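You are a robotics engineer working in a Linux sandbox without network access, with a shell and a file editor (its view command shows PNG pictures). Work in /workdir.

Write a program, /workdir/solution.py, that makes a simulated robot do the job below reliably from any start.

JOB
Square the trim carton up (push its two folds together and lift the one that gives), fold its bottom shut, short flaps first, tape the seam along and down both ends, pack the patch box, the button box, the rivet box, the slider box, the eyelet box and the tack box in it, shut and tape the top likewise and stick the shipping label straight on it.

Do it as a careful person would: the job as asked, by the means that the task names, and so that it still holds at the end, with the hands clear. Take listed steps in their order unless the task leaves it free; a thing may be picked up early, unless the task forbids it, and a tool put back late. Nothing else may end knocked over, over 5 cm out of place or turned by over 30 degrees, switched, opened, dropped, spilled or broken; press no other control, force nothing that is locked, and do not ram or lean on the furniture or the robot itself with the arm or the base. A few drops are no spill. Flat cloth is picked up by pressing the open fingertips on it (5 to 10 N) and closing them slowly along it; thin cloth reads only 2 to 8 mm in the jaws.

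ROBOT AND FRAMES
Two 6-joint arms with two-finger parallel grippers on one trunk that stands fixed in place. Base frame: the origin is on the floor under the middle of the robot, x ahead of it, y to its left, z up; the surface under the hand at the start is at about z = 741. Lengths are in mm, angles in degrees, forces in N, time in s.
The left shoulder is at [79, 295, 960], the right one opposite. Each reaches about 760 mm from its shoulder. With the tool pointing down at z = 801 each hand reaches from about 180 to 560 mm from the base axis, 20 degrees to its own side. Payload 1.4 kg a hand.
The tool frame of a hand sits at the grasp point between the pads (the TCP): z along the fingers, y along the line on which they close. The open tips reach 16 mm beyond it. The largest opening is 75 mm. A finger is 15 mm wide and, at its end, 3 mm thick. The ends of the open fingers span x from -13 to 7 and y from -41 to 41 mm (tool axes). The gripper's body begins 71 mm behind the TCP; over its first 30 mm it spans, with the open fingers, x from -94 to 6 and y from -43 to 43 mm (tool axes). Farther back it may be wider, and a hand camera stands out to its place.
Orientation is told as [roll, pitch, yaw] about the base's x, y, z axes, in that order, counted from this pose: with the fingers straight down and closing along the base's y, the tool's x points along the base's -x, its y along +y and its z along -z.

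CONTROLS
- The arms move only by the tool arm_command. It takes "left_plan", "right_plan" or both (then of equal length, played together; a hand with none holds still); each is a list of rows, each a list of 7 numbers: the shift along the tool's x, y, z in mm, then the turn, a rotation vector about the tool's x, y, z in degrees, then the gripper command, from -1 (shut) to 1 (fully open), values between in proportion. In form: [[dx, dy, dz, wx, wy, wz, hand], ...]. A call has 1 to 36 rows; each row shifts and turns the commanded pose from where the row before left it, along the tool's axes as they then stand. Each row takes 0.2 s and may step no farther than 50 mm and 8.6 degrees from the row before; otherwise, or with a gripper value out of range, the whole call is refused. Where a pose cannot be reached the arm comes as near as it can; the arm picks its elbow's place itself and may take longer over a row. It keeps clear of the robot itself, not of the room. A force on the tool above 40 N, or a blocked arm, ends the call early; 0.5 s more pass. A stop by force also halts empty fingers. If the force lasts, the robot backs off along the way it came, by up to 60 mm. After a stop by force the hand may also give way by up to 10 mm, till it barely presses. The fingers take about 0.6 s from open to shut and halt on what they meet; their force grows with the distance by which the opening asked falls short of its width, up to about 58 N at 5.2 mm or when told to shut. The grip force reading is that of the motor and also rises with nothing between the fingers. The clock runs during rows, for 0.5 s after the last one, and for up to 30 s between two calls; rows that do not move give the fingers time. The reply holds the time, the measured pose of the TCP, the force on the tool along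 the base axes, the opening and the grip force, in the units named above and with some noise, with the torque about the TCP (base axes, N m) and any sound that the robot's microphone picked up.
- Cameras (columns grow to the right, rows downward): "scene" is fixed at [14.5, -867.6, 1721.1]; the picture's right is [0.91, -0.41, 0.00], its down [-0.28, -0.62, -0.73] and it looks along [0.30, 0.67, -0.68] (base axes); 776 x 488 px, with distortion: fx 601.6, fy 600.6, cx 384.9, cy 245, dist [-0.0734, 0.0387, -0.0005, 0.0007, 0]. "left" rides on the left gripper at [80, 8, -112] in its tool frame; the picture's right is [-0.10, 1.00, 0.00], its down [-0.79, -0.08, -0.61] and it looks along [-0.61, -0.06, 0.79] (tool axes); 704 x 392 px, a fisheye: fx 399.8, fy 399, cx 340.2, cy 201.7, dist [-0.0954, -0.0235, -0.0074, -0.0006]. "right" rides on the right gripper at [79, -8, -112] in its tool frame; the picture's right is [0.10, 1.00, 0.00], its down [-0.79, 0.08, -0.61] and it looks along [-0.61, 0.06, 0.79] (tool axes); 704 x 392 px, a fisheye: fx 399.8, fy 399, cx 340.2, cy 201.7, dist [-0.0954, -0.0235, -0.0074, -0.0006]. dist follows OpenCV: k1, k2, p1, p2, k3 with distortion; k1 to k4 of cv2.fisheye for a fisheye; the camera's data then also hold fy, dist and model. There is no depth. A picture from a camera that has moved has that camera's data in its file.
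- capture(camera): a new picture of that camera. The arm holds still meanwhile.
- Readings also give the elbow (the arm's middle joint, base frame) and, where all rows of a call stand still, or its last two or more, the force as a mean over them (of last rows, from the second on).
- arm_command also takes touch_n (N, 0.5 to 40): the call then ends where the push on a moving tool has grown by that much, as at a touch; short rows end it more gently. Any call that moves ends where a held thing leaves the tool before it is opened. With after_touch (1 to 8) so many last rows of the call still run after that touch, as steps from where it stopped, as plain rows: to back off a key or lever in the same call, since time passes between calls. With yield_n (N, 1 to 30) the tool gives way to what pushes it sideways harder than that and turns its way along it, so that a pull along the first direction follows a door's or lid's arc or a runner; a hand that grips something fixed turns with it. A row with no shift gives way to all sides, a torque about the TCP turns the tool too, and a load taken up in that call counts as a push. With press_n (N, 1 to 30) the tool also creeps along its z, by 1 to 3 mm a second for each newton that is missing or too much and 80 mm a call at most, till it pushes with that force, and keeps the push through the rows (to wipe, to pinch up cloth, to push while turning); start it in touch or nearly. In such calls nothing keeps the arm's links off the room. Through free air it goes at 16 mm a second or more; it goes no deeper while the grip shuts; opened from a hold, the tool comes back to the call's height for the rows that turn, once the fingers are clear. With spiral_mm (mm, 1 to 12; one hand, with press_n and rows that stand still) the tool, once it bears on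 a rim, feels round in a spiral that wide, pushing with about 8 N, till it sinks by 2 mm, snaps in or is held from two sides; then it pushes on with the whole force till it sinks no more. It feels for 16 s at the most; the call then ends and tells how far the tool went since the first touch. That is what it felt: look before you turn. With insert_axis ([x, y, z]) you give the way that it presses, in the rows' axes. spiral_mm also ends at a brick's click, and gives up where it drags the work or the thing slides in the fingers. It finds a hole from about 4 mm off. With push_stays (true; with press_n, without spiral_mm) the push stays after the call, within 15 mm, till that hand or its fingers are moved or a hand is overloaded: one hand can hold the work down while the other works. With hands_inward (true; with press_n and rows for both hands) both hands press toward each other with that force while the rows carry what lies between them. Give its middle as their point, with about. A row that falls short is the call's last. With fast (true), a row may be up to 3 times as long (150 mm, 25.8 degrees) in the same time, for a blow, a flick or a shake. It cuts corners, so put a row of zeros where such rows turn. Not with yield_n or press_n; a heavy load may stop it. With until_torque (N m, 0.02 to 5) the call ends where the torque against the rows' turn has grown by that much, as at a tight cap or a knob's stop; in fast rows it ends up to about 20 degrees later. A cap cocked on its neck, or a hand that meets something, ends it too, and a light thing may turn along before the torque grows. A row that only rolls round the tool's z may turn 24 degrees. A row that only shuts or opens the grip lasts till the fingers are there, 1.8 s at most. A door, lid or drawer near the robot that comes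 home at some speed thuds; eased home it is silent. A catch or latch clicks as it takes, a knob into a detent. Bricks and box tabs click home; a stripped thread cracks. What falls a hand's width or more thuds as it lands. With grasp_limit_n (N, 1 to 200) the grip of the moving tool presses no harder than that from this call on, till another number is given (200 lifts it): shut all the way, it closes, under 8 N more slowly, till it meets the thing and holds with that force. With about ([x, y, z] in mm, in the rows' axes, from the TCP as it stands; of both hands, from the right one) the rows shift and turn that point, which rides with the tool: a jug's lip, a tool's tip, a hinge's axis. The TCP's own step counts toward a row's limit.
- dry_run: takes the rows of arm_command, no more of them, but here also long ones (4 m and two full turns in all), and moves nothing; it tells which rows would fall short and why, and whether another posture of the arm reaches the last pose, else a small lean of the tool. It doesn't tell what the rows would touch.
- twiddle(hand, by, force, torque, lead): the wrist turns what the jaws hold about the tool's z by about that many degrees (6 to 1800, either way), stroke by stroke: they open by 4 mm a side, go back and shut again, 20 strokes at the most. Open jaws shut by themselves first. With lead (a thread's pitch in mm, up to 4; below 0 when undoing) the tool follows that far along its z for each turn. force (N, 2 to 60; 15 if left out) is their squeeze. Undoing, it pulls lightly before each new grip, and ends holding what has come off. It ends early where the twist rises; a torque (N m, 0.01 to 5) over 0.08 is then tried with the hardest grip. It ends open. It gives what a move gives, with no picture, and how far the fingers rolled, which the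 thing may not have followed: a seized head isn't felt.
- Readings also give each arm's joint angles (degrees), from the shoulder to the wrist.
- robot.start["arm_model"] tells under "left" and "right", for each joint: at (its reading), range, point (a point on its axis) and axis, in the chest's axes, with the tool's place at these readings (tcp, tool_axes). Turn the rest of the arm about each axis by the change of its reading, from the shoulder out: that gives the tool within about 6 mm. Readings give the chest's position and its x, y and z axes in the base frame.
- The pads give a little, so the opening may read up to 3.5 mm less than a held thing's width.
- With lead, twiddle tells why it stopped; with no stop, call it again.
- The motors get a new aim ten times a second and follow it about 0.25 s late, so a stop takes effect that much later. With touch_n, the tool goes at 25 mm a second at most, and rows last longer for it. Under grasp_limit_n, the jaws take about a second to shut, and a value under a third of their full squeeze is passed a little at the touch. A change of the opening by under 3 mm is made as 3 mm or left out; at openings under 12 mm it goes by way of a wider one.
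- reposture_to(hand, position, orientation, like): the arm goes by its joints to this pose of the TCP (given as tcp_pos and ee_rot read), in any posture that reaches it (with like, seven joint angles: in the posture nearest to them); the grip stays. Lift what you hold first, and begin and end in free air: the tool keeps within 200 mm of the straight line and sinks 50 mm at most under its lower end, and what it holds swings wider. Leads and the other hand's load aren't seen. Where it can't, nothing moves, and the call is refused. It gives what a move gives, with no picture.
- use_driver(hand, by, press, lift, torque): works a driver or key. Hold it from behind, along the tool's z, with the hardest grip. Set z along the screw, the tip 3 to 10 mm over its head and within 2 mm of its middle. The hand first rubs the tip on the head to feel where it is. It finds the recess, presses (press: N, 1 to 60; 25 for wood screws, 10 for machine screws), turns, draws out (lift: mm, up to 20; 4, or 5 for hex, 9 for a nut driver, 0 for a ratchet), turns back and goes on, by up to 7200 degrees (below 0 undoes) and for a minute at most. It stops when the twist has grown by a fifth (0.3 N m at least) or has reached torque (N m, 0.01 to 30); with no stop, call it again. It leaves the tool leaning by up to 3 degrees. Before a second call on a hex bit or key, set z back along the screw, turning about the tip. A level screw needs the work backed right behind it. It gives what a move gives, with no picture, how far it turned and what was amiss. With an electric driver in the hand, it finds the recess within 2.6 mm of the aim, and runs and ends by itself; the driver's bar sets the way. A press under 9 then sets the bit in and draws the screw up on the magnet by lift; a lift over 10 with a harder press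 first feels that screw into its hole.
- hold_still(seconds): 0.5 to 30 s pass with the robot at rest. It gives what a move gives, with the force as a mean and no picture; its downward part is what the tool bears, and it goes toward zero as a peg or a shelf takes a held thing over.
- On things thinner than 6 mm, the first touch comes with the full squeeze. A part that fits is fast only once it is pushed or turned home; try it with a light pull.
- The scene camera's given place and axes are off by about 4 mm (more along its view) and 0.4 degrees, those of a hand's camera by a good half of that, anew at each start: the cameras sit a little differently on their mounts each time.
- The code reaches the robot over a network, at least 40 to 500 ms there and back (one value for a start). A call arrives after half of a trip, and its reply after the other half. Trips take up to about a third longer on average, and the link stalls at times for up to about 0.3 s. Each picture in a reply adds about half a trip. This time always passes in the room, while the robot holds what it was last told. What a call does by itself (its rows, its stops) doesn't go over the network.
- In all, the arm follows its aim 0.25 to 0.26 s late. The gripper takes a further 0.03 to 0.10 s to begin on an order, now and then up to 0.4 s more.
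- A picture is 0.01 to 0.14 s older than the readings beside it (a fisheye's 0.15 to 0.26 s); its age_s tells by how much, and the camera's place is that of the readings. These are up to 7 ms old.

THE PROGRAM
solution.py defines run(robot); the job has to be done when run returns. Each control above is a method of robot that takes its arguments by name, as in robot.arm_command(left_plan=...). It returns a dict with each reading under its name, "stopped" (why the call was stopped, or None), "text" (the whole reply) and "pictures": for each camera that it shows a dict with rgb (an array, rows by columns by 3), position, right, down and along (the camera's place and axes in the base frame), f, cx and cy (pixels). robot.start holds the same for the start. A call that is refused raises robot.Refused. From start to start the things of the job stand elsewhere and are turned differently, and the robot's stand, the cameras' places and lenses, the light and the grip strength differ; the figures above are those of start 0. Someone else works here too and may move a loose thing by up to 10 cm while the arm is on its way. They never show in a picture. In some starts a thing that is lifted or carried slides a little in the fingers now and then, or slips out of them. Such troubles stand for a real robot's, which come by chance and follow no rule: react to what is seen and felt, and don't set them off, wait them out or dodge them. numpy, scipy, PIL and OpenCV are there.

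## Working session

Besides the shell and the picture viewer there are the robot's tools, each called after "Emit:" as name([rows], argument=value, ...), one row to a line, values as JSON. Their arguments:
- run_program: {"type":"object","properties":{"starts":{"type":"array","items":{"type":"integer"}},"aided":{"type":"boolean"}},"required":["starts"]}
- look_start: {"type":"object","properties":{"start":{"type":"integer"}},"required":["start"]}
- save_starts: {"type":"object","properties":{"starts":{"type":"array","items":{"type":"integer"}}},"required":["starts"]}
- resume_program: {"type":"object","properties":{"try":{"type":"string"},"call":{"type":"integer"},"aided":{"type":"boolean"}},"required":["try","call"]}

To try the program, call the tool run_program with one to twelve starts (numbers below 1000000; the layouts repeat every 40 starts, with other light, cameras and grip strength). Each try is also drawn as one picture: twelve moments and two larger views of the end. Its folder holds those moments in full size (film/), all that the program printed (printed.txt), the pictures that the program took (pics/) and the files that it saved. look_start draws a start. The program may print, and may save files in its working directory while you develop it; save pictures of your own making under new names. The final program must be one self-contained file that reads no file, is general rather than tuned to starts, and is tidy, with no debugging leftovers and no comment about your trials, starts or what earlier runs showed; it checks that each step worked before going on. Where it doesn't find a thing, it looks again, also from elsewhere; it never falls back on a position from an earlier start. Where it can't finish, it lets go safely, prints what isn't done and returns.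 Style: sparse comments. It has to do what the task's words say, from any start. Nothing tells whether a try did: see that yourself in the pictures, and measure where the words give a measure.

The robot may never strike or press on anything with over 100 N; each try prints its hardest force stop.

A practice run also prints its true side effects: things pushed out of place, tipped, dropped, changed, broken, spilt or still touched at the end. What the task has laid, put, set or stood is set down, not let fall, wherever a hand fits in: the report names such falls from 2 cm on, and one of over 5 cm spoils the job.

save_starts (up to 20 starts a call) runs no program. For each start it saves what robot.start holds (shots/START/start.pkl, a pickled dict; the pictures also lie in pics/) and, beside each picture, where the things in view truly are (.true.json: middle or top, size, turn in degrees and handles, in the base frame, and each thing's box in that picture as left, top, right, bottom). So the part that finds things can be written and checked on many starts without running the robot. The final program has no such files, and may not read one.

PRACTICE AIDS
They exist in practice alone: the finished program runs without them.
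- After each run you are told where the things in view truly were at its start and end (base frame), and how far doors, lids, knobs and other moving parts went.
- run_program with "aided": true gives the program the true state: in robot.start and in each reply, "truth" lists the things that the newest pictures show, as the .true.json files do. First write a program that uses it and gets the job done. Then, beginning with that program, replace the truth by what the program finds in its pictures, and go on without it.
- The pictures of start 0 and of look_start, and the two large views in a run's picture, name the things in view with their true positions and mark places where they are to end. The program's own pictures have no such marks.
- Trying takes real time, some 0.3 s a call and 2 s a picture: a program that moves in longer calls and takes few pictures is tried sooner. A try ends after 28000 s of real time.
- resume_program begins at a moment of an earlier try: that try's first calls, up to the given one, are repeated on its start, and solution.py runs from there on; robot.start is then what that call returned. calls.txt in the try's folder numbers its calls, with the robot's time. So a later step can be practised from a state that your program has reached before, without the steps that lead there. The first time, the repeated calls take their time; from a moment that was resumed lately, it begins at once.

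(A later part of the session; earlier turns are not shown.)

View /workdir/tmp/m.png

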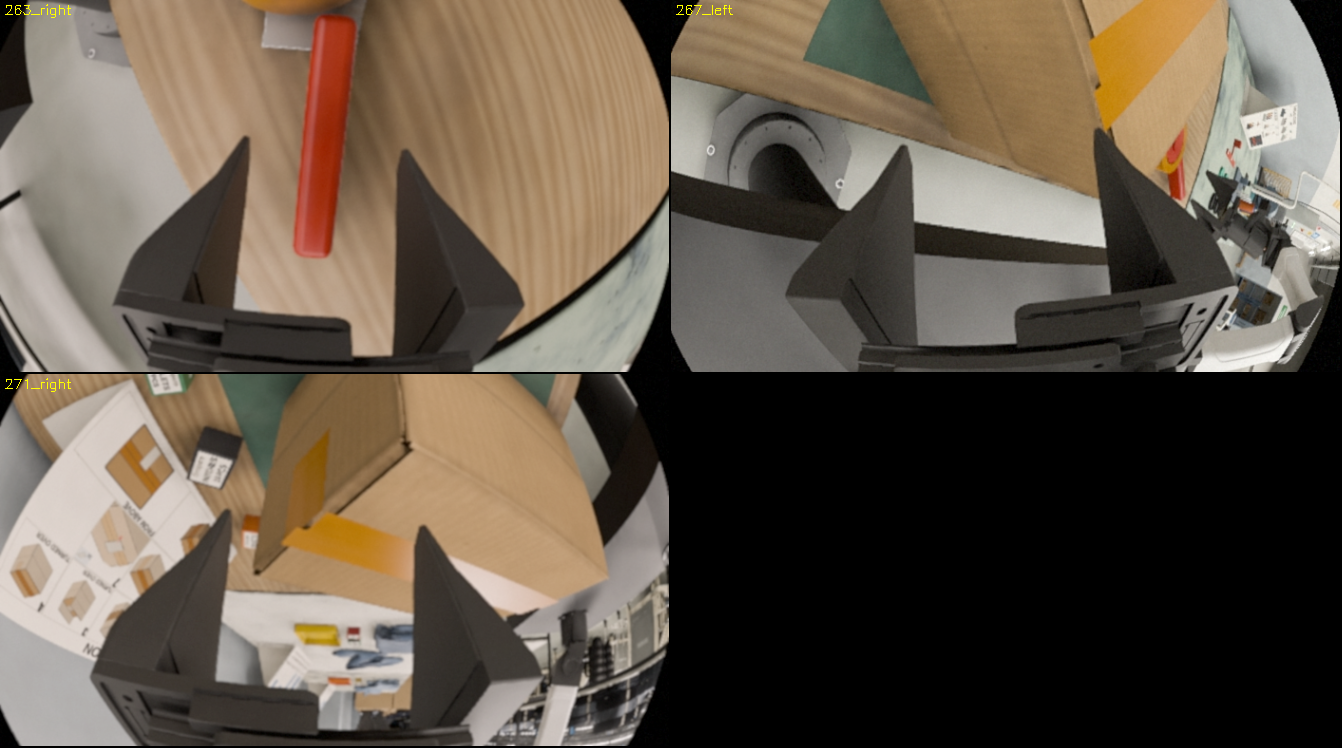

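```bash
cd /workdir; ls; cat src/a_math.py src/b_arms.py src/c_calib.py
```

```text
base.py
bot0.py
c1.py
c2.py
c3.py
c4.py
c5.py
c6.py
c7.py
c8.py
c9.py
crop.py
dev.py
dev2.py
devlib.py
geo.py
h1.py
k10.py
k11.py
k12.py
k13.py
k14.py
k15.py
k9.py
last.sh
mk.py
mont.py
old
pics
runs
shots
solution.py
src
start0
t1.py
t2.py
tmp
vw.py
import math
import numpy as np
import cv2
from scipy.optimize import least_squares
from scipy.spatial.distance import cdist
from scipy.spatial.transform import Rotation as Rot

R_DOWN = np.diag([-1.0, 1.0, -1.0])
EX, EY, EZ = np.eye(3)
SIDES = ("left", "right")
OTHER = {"left": "right", "right": "left"}
SIGN = {"left": 1, "right": -1}
TABLE = 741.0
OPEN, SHUT = 1.0, -1.0


class Failed(Exception):
    pass


def cos(deg):
    return math.cos(math.radians(deg))


def sin(deg):
    return math.sin(math.radians(deg))


def norm(v):
    return float(np.linalg.norm(v))


def V(*a):
    return np.array(a, float)


def unit(v):
    v = np.asarray(v, float)
    return v / np.linalg.norm(v)


def turn(axis, deg):
    return Rot.from_rotvec(unit(axis) * math.radians(deg)).as_matrix()


def rz(deg):
    return turn(EZ, deg)


def rpy(r, p, y):
    return Rot.from_euler("xyz", [r, p, y], degrees=True).as_matrix() @ R_DOWN


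def to_rpy(R):
    return Rot.from_matrix(R @ R_DOWN.T).as_euler("xyz", degrees=True)


def rotvec(R):
    return np.degrees(Rot.from_matrix(R).as_rotvec())


def from_rotvec(w):
    return Rot.from_rotvec(np.radians(w)).as_matrix()


def axes(z, x):
    """Tool orientation with fingers along z and the camera side toward x."""
    z = unit(z)
    x = unit(np.asarray(x, float) - z * np.dot(x, z))
    return np.column_stack([x, np.cross(z, x), z])


def wrap(a, period=360.0):
    return (a + period / 2) % period - period / 2


class Kin:
    """Forward and inverse kinematics of one arm, base frame."""
    J = [0, 1, 3, 4, 5, 6]

    def __init__(self, model, chest):
        self.at = np.array(model["at"])[self.J]
        self.lim = np.array(model["range"])[self.J]
        self.pt = np.array(model["point"])[self.J] + chest
        self.ax = np.array([unit(model["axis"][j]) for j in self.J])
        self.tcp = np.array(model["tcp"]) + chest
        self.R0 = Rot.from_matrix(np.array(model["tool_axes"]).T).as_matrix()
        self.K = [np.array([[0, -a[2], a[1]], [a[2], 0, -a[0]], [-a[1], a[0], 0]]) for a in self.ax]
        self.base = np.zeros(3)

    def chain(self, q):
        R, t = np.eye(3), self.base
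        pts, axs = [], []
        for i in range(6):
            pts.append(R @ self.pt[i] + t)
            axs.append(R @ self.ax[i])
            a = math.radians(q[i] - self.at[i])
            Ri = np.eye(3) + math.sin(a) * self.K[i] + (1 - math.cos(a)) * self.K[i] @ self.K[i]
            t = t + R @ (self.pt[i] - Ri @ self.pt[i])
            R = R @ Ri
        return R @ self.tcp + t, R @ self.R0, np.array(pts), np.array(axs)

    def jac(self, q):
        p, R, pts, axs = self.chain(q)
        return p, R, np.vstack([np.cross(axs, p - pts).T, axs.T])

    def ik(self, p, R, q, n=40):
        q = np.array(q, float)
        W = V(1, 1, 1, 200, 200, 200)
        for _ in range(n):
            pc, Rc, J = self.jac(q)
            e = np.r_[p - pc, Rot.from_matrix(R @ Rc.T).as_rotvec()] * W
            if np.abs(e).max() < 0.05:
                break
            J = J * W[:, None]
            dq = np.degrees(np.linalg.solve(J.T @ J + 50 * np.eye(6), J.T @ e))
            q = np.clip(q + dq * min(1, 25 / np.abs(dq).max()), self.lim[:, 0], self.lim[:, 1])
        return q, float(np.linalg.norm(e))

    def sag(self, q):
        """How far the links and gears give under their own weight, in degrees a joint."""
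        p, R, pts, axs = self.chain(q)
        masses = ((1.3, (pts[1] + pts[2]) / 2), (1.0, (pts[2] + pts[3]) / 2), (0.45, (pts[3] + pts[4]) / 2), (0.35, pts[5]),
                  (0.7, p + R @ V(-35, 0, -90)))
        torque = np.zeros(6)
        for j, (mass, at) in enumerate(masses, 2):
            arm = at - pts[:j]
            torque[:j] += (axs[:j, 1] * arm[:, 0] - axs[:j, 0] * arm[:, 1]) * mass * 0.00981
        return V(0, 0.07, 0, 0.34, 0.55, 0) * torque + V(0, -0.08, 0.13, 0.13, 0.1, 0) * np.tanh(torque / 0.05)

    def margin(self, q):
        return float(np.minimum(q - self.lim[:, 0], self.lim[:, 1] - q).min())


class Cam:
    """One picture with its camera model; R's columns are right, down, along."""

    def __init__(self, pic):
        self.rgb = np.asarray(pic["rgb"])
        self.p = np.array(pic["position"], float)
        self.R = Rot.from_matrix(np.column_stack([pic["right"], pic["down"], pic["along"]])).as_matrix()
        self.f = V(pic["f"], pic.get("fy", pic["f"]))
        self.c = V(pic["cx"], pic["cy"])
        self.k = np.array(pic["dist"], float)
        self.fish = pic["model"] == "fisheye"
        self.h, self.w = self.rgb.shape[:2]

    def local(self, X):
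        k = self.k
        if self.fish:
            r = np.hypot(X[..., 0], X[..., 1]) + 1e-9
            t = np.arctan2(r, X[..., 2])
            t2 = np.minimum(t, 1.25) ** 2
            d = t * (1 + t2 * (k[0] + t2 * (k[1] + t2 * (k[2] + t2 * k[3]))))
            return X[..., :2] * (d / r)[..., None] * self.f + self.c
        z = np.maximum(X[..., 2], 1.0)
        x, y = X[..., 0] / z, X[..., 1] / z
        r2 = np.minimum(x * x + y * y, 1.5)
        s = 1 + r2 * (k[0] + r2 * (k[1] + r2 * k[4]))
        u = x * s + 2 * k[2] * x * y + k[3] * (r2 + 2 * x * x)
        v = y * s + k[2] * (r2 + 2 * y * y) + 2 * k[3] * x * y
        return np.stack([u, v], -1) * self.f + self.c

    def project(self, P):
        return self.local((np.asarray(P, float) - self.p) @ self.R)

    def rays(self, uv):
        uv = np.asarray(uv, float)
        K = np.array([[self.f[0], 0, self.c[0]], [0, self.f[1], self.c[1]], [0, 0, 1]])
        fn = cv2.fisheye.undistortPoints if self.fish else cv2.undistortPoints
        xy = fn(uv.reshape(-1, 1, 2), K, self.k).reshape(uv.shape)
        d = np.concatenate([xy, np.ones(xy.shape[:-1] + (1,))], -1) @ self.R.T
        return d / np.linalg.norm(d, axis=-1, keepdims=True)

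    def hit(self, uv, z):
        d = self.rays(uv)
        return self.p + d * ((z - self.p[2]) / d[..., 2])[..., None]

    def sample(self, P, img=None):
        uv = self.project(P).astype(np.float32)
        return cv2.remap(self.rgb if img is None else img, uv[..., 0], uv[..., 1], cv2.INTER_LINEAR)


# ---------------------------------------------------------------- arms

STIFFNESS = V(80, 80, 80, 10, 10, 10) * 1000
FRICTION = V(0.6, 1.0, 1.0, 0.25, 0.15, 0.15) * 1000
PLAY = V(-0.45, -0.05, -0.03, -0.06, -0.03, -0.14)
REST = V(-20, 10, 85, 60, 90, 0)


def block(centre, half, R=np.eye(3)):
    return np.asarray(centre, float), R, np.asarray(half, float)


def hand_spheres(width):
    """Rows of x, y, z and radius that cover the hand, in its tool frame."""
    S = []
    for z in (13, -3, -20, -37, -54):
        thick = 2 + (16 - z) * 0.1
        for x in np.linspace(4, -10 - (16 - z) * 0.93, 2 + (16 - z) // 22):
            S += [(x, s * (width / 2 + thick), z, thick) for s in (1, -1)]
    S += [(x, y, -86, 16) for x in np.linspace(-80, -8, 4) for y in (-29, 0, 29)]
    S += [(-44, 0, z, 42) for z in (-130, -165, -200, -235)]
    S += [(25, 0, -110, 12), (50, 0, -115, 12), (87, 0, -121, 34)]
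    return np.array(S, float)


class Arms:
    """Moves the arms in true coordinates; a pose is (position, rotation[, grip])."""

    def __init__(self, robot):
        self.robot = robot
        self.last = robot.start
        chest = np.array(robot.start["chest position"])
        self.nominal, self.kin = ({s: Kin(robot.start["arm_model"][s], chest) for s in SIDES} for _ in range(2))
        self.sent = {s: self.reading(s) for s in SIDES}
        self.grip = {s: min(OPEN, self.width(s) / 37.5 - 1) for s in SIDES}
        self.load = {s: np.zeros((0, 4)) for s in SIDES}
        self.weight = {s: (0.0, np.zeros(3)) for s in SIDES}
        self.room = {"fixed": [block((700, 0, TABLE - 100), (560, 1500, 100)), block((25, 0, 690), (135, 400, 100)),
                               block((860, 0, 860), (140, 900, 160))]}
        self.correct({s: np.zeros(15) for s in SIDES})

    def correct(self, errors):
        self.error = errors
        for s, e in errors.items():
            self.kin[s].base, self.kin[s].lim = e[6:9], self.nominal[s].lim + e[:6, None] + V(2, -2)
        self.cmd = {s: self.kin[s].chain(self.aim(s))[:2] for s in SIDES}

    def reading(self, s):
        return np.array(self.last[s + "_tcp_pos"], float), rpy(*self.last[s + "_ee_rot"])

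    def width(self, s):
        return self.last[s + "_grip_width"]

    def motors(self, s, pose):
        return self.nominal[s].ik(*pose, np.array(self.last[s + "_joint angles"])[Kin.J])[0]

    def droop(self, s, q):
        """How far the motors give under what the hand carries."""
        weight, point = self.weight[s]
        return np.degrees(-weight * self.lever(s, q, point)[2] / STIFFNESS) if weight else 0.0

    def true(self, s, motors):
        q = motors + self.error[s][:6]
        return q + self.kin[s].sag(q)

    def aim(self, s):
        q = self.true(s, self.motors(s, self.sent[s]))
        return q + self.droop(s, q)

    def q(self, s):
        motors = self.motors(s, self.reading(s))
        return self.true(s, motors) + PLAY * (self.motors(s, self.sent[s]) - motors)

    def pose(self, s):
        return self.kin[s].chain(self.q(s))[:2]

    def solve(self, s, p, R):
        """Elbow-up joint angles for a pose, or None."""
        wrist = p + R @ V(-44, 0, -170)
        bearing = -SIGN[s] * math.degrees(math.atan2(wrist[1] - 300 * SIGN[s], wrist[0] - 60))
        seeds = [self.q(s)] + [V(bearing, 25, 100, j5, j6, j7) for j5, j6, j7 in
                               ((50, 90, 0), (40, 30, 80), (40, 30, -80), (-30, 90, 0), (30, 150, 70), (30, 150, -70))]
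        for seed in seeds:
            q, miss = self.kin[s].ik(p, R, seed)
            if miss < 0.5 and -45 < q[1] < 100 and q[2] > 15:
                return q
        return None

    def lever(self, s, q, point):
        _, R, J = self.kin[s].jac(q)
        return J[:3] + np.cross(J[3:].T, R @ point).T

    def force(self, s, point):
        """The force that the hand exerts at a point of the tool, from how far the joints lag."""
        q = self.true(s, self.motors(s, self.reading(s)))
        torque = STIFFNESS * np.radians(self.aim(s) - q)
        return np.linalg.lstsq(self.lever(s, q, point).T / FRICTION[:, None], torque / FRICTION, rcond=None)[0]

    def bend(self, s, pose, force, point):
        """The command that brings the soft arm to a pose while it exerts a force there."""
        q = self.solve(s, pose[0], pose[1])
        if q is None:
            raise Failed("a pose is out of reach")
        kin = self.kin[s]
        q = np.clip(q + np.degrees(self.lever(s, q, point).T @ force / STIFFNESS), kin.lim[:, 0] + 1, kin.lim[:, 1] - 1)
        return (*kin.chain(q)[:2], *pose[2:])

    def play(self, paths, **options):
        """Sends one row for each pose; returns why it was stopped, if it was."""
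        orders = {s: [] for s in paths}
        for s, path in paths.items():
            q = self.aim(s)
            for p, R, _ in path:
                q, miss = self.kin[s].ik(p, R, q)
                if miss > 1.5:
                    raise Failed("a pose is out of reach")
                orders[s].append(self.nominal[s].chain(q - self.error[s][:6] - self.kin[s].sag(q) - self.droop(s, q))[:2])
        for first in range(0, max(map(len, paths.values())), 36):
            plans = {s + "_plan": [] for s in paths}
            for s, path in paths.items():
                for (p, R), (*pose, grip) in zip(orders[s][first:first + 36], path[first:first + 36]):
                    p0, R0 = self.sent[s]
                    row = np.r_[R0.T @ (p - p0), rotvec(R0.T @ R)]
                    row *= min(1, 49.5 / (norm(row[:3]) + 1e-9), 8.5 / (norm(row[3:]) + 1e-9)) * (norm(row) > 0.2)
                    plans[s + "_plan"].append([*row.tolist(), float(np.clip(grip, SHUT, OPEN))])
                    self.sent[s] = p0 + R0 @ row[:3], R0 @ from_rotvec(row[3:])
                    self.cmd[s], self.grip[s] = tuple(pose), grip
            self.last = self.robot.arm_command(**plans, **options)
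            if self.last["stopped"]:
                self.sent.update({s: self.reading(s) for s in paths})
                self.correct(self.error)
                return self.last["stopped"]
        return None

    def go(self, step=30, rows=1, **options):
        """Straight lines through the poses given under left and right, in step with each other."""
        ways = {s: options.pop(s) for s in SIDES if s in options}
        ways = {s: w if isinstance(w, list) else [w] for s, w in ways.items()}
        at = {s: (*self.cmd[s], self.grip[s]) for s in ways}
        paths = {s: [] for s in ways}
        for k in range(max(map(len, ways.values()))):
            to = {s: (*w[min(k, len(w) - 1)], at[s][2])[:3] for s, w in ways.items()}
            spin = {s: rotvec(at[s][1].T @ to[s][1]) for s in ways}
            n = max([rows] + [math.ceil(max(norm(to[s][0] - at[s][0]) / step, norm(spin[s]) / min(8, step / 2))) for s in ways])
            for s in ways:
                paths[s] += [(at[s][0] + (to[s][0] - at[s][0]) * i / n, at[s][1] @ from_rotvec(spin[s] * i / n), to[s][2])
                             for i in range(1, n + 1)]
            at = to
        return self.play(paths, **options)

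    def jaws(self, s, grip, **options):
        self.go(rows=3, **{s: (*self.cmd[s], grip)}, **options)
        return self.width(s)

    def shift(self, s, by, **options):
        return self.go(**{s: (self.cmd[s][0] + by, self.cmd[s][1])}, **options)

    def spheres(self, s, q):
        p, R, joints, _ = self.kin[s].chain(q)
        hand = np.vstack([hand_spheres(37.5 * (self.grip[s] + 1)), self.load[s]])
        links = np.vstack([np.linspace(joints[3], joints[2], 7), np.linspace(joints[2], joints[1], 5)[1:],
                           [joints[0] + EZ * z for z in (-10, -70)]])
        return np.vstack([hand[:, :3] @ R.T + p, links]), np.r_[hand[:, 3], np.full(len(links), 38)]

    def clearance(self, qs, moving):
        boxes = [b for group in self.room.values() for b in group]
        centre, turned, half = (np.array(a) for a in zip(*boxes))
        body = {s: self.spheres(s, q) for s, q in qs.items()}
        (P, r), (Q, t) = body["left"], body["right"]
        least = (cdist(P, Q) - r[:, None] - t).min() - 10
        for s in moving:
            P, r = body[s]
            outside = np.abs(np.einsum("bpi,bij->bpj", P[:-2] - centre[:, None], turned)) - half[:, None]
            least = min(least, (np.linalg.norm(np.maximum(outside, 0), axis=2) - r[:-2]).min(),
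                        (cdist(P[:-13], P[-6:]) - r[:-13, None] - r[-6:]).min())
        return least

    def route(self, goals, margin, tries):
        """A smooth curve in joint space that keeps clear of the room and the other arm."""
        now = {s: self.aim(s) for s in SIDES}
        ends = [self.clearance(now, goals), self.clearance({**now, **goals}, goals)]
        if ends[1] < 0:
            return None
        rng = np.random.default_rng(0)
        for attempt in range(tries):
            spread = V(22, 14, 22, 35, 35, 30) * min(1.5, attempt / 30)
            knots = {s: np.array([now[s], *np.clip([now[s] + (q - now[s]) * f + rng.normal(size=6) * spread for f in (1 / 3, 2 / 3)],
                                                  self.kin[s].lim[:, 0] + 4, self.kin[s].lim[:, 1] - 4), q]) for s, q in goals.items()}

            def curve(t, knots=knots):
                return {s: V((1 - t) ** 3, 3 * t * (1 - t) ** 2, 3 * t * t * (1 - t), t ** 3) @ k for s, k in knots.items()}

            if all(self.clearance({**now, **curve(t)}, goals) >= min(margin, ends[0] - 3 + 100 * t, ends[1] - 3 + 100 * (1 - t))
                   for t in (np.arange(1, 37) * 17 % 37) / 37):
                return curve
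        return None

    def travel(self, speed=1.0, margin=28, **targets):
        """Moves through free air to poses or joint angles, with the grip as it is."""
        goals = {s: t if isinstance(t, np.ndarray) else self.solve(s, t[0], t[1]) for s, t in targets.items()}
        if any(q is None for q in goals.values()):
            raise Failed("a pose is out of reach")
        curve = self.route(goals, margin, 150 if len(goals) > 1 else 500)
        if curve is None and len(goals) > 1:
            for s, q in goals.items():
                self.travel(speed, margin, **{s: q})
            return
        curve = curve or self.route(goals, margin / 2, 500)
        if curve is None:
            raise Failed("no free way for the arm")
        fine = np.linspace(0, 1, 41)
        poses = [[self.kin[s].chain(q)[:2] for s, q in curve(t).items()] for t in fine]
        length = np.cumsum([0] + [1e-6 + max(max(norm(b[0] - a[0]) / 44, norm(rotvec(a[1].T @ b[1])) / 7.5) for a, b in zip(*pair))
                                  for pair in zip(poses, poses[1:])])
        pace = np.ones(math.ceil(length[-1] / speed) + 1)
        pace[[0, -1]] = 0.5
        times = np.interp(np.cumsum(pace) / pace.sum() * length[-1], length, fine)
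        if self.play({s: [(*self.kin[s].chain(curve(t)[s])[:2], self.grip[s]) for t in times] for s in goals}):
            raise Failed("an arm was stopped on its way")

    def picture(self, camera):
        reply = self.robot.capture(camera=camera)
        self.last = {**self.last, **reply}
        cam = Cam(reply["pictures"][camera])
        if camera in SIDES:
            p, R = self.reading(camera)
            cam.side, cam.joints = camera, self.q(camera) - self.error[camera][:6]
            cam.mount = R.T @ (cam.p - p), R.T @ cam.R
            cam.p, cam.R = camera_pose(self.nominal[camera], cam, self.error[camera])
        return cam


def camera_pose(kin, cam, error):
    p, R = kin.chain(cam.joints + error[:6])[:2]
    return p + error[6:9] + R @ (cam.mount[0] + error[9:12]), R @ from_rotvec(error[12:]) @ cam.mount[1]


# ---------------------------------------------------------------- the carton's shape

LONG, SHORT, FLAP = 121.5, 86.5, 84.0
HINGE = (50.5, 47.0, 50.5, 47.0)


class Carton:
    """R's columns run along the seam, across it and toward the end being worked on.

    Walls 0 to 3 face -R[:, 1], R[:, 0], R[:, 1] and -R[:, 0]; flaps 0 to 3 are theirs at that end, 4 to 7 at the other.
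    """

    def __init__(self, centre, R, shear=90.0, flaps=(0,) * 8):
        self.centre, self.R, self.shear, self.flaps = np.array(centre, float), R, shear, np.array(flaps, float)

    def panels(self):
        """Centre, axes and half sizes of the four walls and eight flaps."""
        along, across, end = self.R.T
        slant = along * cos(self.shear) + across * sin(self.shear)
        walls, flaps = [], [None] * 8
        for i, (out, run, half) in enumerate(((-SHORT * slant, along, LONG), (LONG * along, slant, SHORT),
                                              (SHORT * slant, -along, LONG), (-LONG * along, -slant, SHORT))):
            inward = np.cross(end, run)
            walls.append(block(self.centre + out, (half, HINGE[i], 1.75), np.column_stack([run, end, inward])))
            for k, way in ((i, end), (i + 4, -end)):
                up = way * cos(self.flaps[k]) + inward * sin(self.flaps[k])
                flaps[k] = block(self.centre + out + way * HINGE[i] + up * FLAP / 2, (half - 3, FLAP / 2, 1.75),
                                 np.column_stack([run, up, np.cross(run, up)]))
        return walls + flaps


# ---------------------------------------------------------------- self-calibration

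# For each arm: joint zeros, shift of its base, shift and turn of its camera; and how far each may be off.
SPREAD = V(0.4, 0.5, 0.5, 4, 2.5, 4, 2, 2, 2, 2.4, 2.4, 2.4, 0.25, 0.25, 0.25)


def soften(r):
    """Residuals whose squares grow only slowly for outliers."""
    return np.sign(r) * np.sqrt(np.log1p(r * r))


def finger_mask(cam):
    """True where a hand camera sees past its own fingers, open or shut."""
    mask = np.hypot(*(np.mgrid[:cam.h, :cam.w][::-1] - cam.c[:, None, None])) < 0.86 * cam.f[0]
    mask = mask.astype(np.uint8)
    outline = [(90, 392), (90, 300), (225, 135), (275, 135), (275, 310), (415, 310), (415, 125), (470, 125), (615, 295), (615, 392)]
    return cv2.fillPoly(mask, [np.array(outline)], 0)


def keypoints(cam):
    grey = cv2.cvtColor(cam.rgb, cv2.COLOR_RGB2GRAY)
    points, words = cv2.SIFT_create(contrastThreshold=0.025).detectAndCompute(grey, finger_mask(cam))
    if len(points) < 2:
        return np.zeros((2, 3)), np.zeros((2, 128))
    return cam.rays([k.pt for k in points]) @ cam.R, np.sqrt(words / words.sum(1, keepdims=True))


def ray_misses(places, turns, pairs):
    """By how many pixels the two rays of each matched point miss each other."""
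    i, j = pairs[:, 0].astype(int), pairs[:, 1].astype(int)
    a, b = np.einsum("nij,nj->ni", turns[i], pairs[:, 2:5]), np.einsum("nij,nj->ni", turns[j], pairs[:, 5:8])
    base = places[j] - places[i]
    return 400 * (np.cross(a, b) * base).sum(1) / np.sqrt((np.cross(a, base) ** 2 + np.cross(b, base) ** 2).sum(1) + 1e-9)


def fit_errors(kin, views):
    """The arms' hidden errors, from hand pictures of the same still scene."""
    found = [keypoints(view) for view in views]
    pairs = []
    for i, (rays_i, words_i) in enumerate(found):
        for j, (rays_j, words_j) in enumerate(found[:i]):
            apart = np.sqrt(np.maximum(2 - 2 * words_i @ words_j.T, 0))
            best, two = apart.argmin(1), np.partition(apart, 1, axis=1)
            good = np.flatnonzero((two[:, 0] < 0.72 * two[:, 1]) & (apart.argmin(0)[best] == np.arange(len(best))))
            if len(good) >= 6:
                pairs += [(i, j, *rays_i[k], *rays_j[best[k]]) for k in good[::1 + len(good) // 60]]
    if len(pairs) < 300:
        raise Failed("the hand cameras show too little to calibrate the arms")
    pairs = np.array(pairs)
    home = {s: kin[s].ik(V(400, 300 * SIGN[s], 800), R_DOWN, V(0, 40, 110, 30, 90, 0))[0] for s in SIDES}

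    def errors(x):
        out = {s: e * SPREAD for s, e in zip(SIDES, x.reshape(2, -1))}
        for s, e in out.items():
            e[6:9] += kin[s].chain(home[s])[0] - kin[s].chain(home[s] + e[:6] + kin[s].sag(home[s]))[0]
        return out

    def misses(x):
        error = errors(x)
        places, turns = zip(*[camera_pose(kin[view.side], view, error[view.side]) for view in views])
        return ray_misses(np.array(places), np.array(turns), pairs)

    x = np.zeros(2 * len(SPREAD))
    for scale in (16, 5, 2, 0.8):
        x = least_squares(lambda x, scale=scale: np.r_[soften(misses(x) / scale) * 0.4, x], x, max_nfev=10).x
    return errors(x), float(np.median(np.abs(misses(x))))
```

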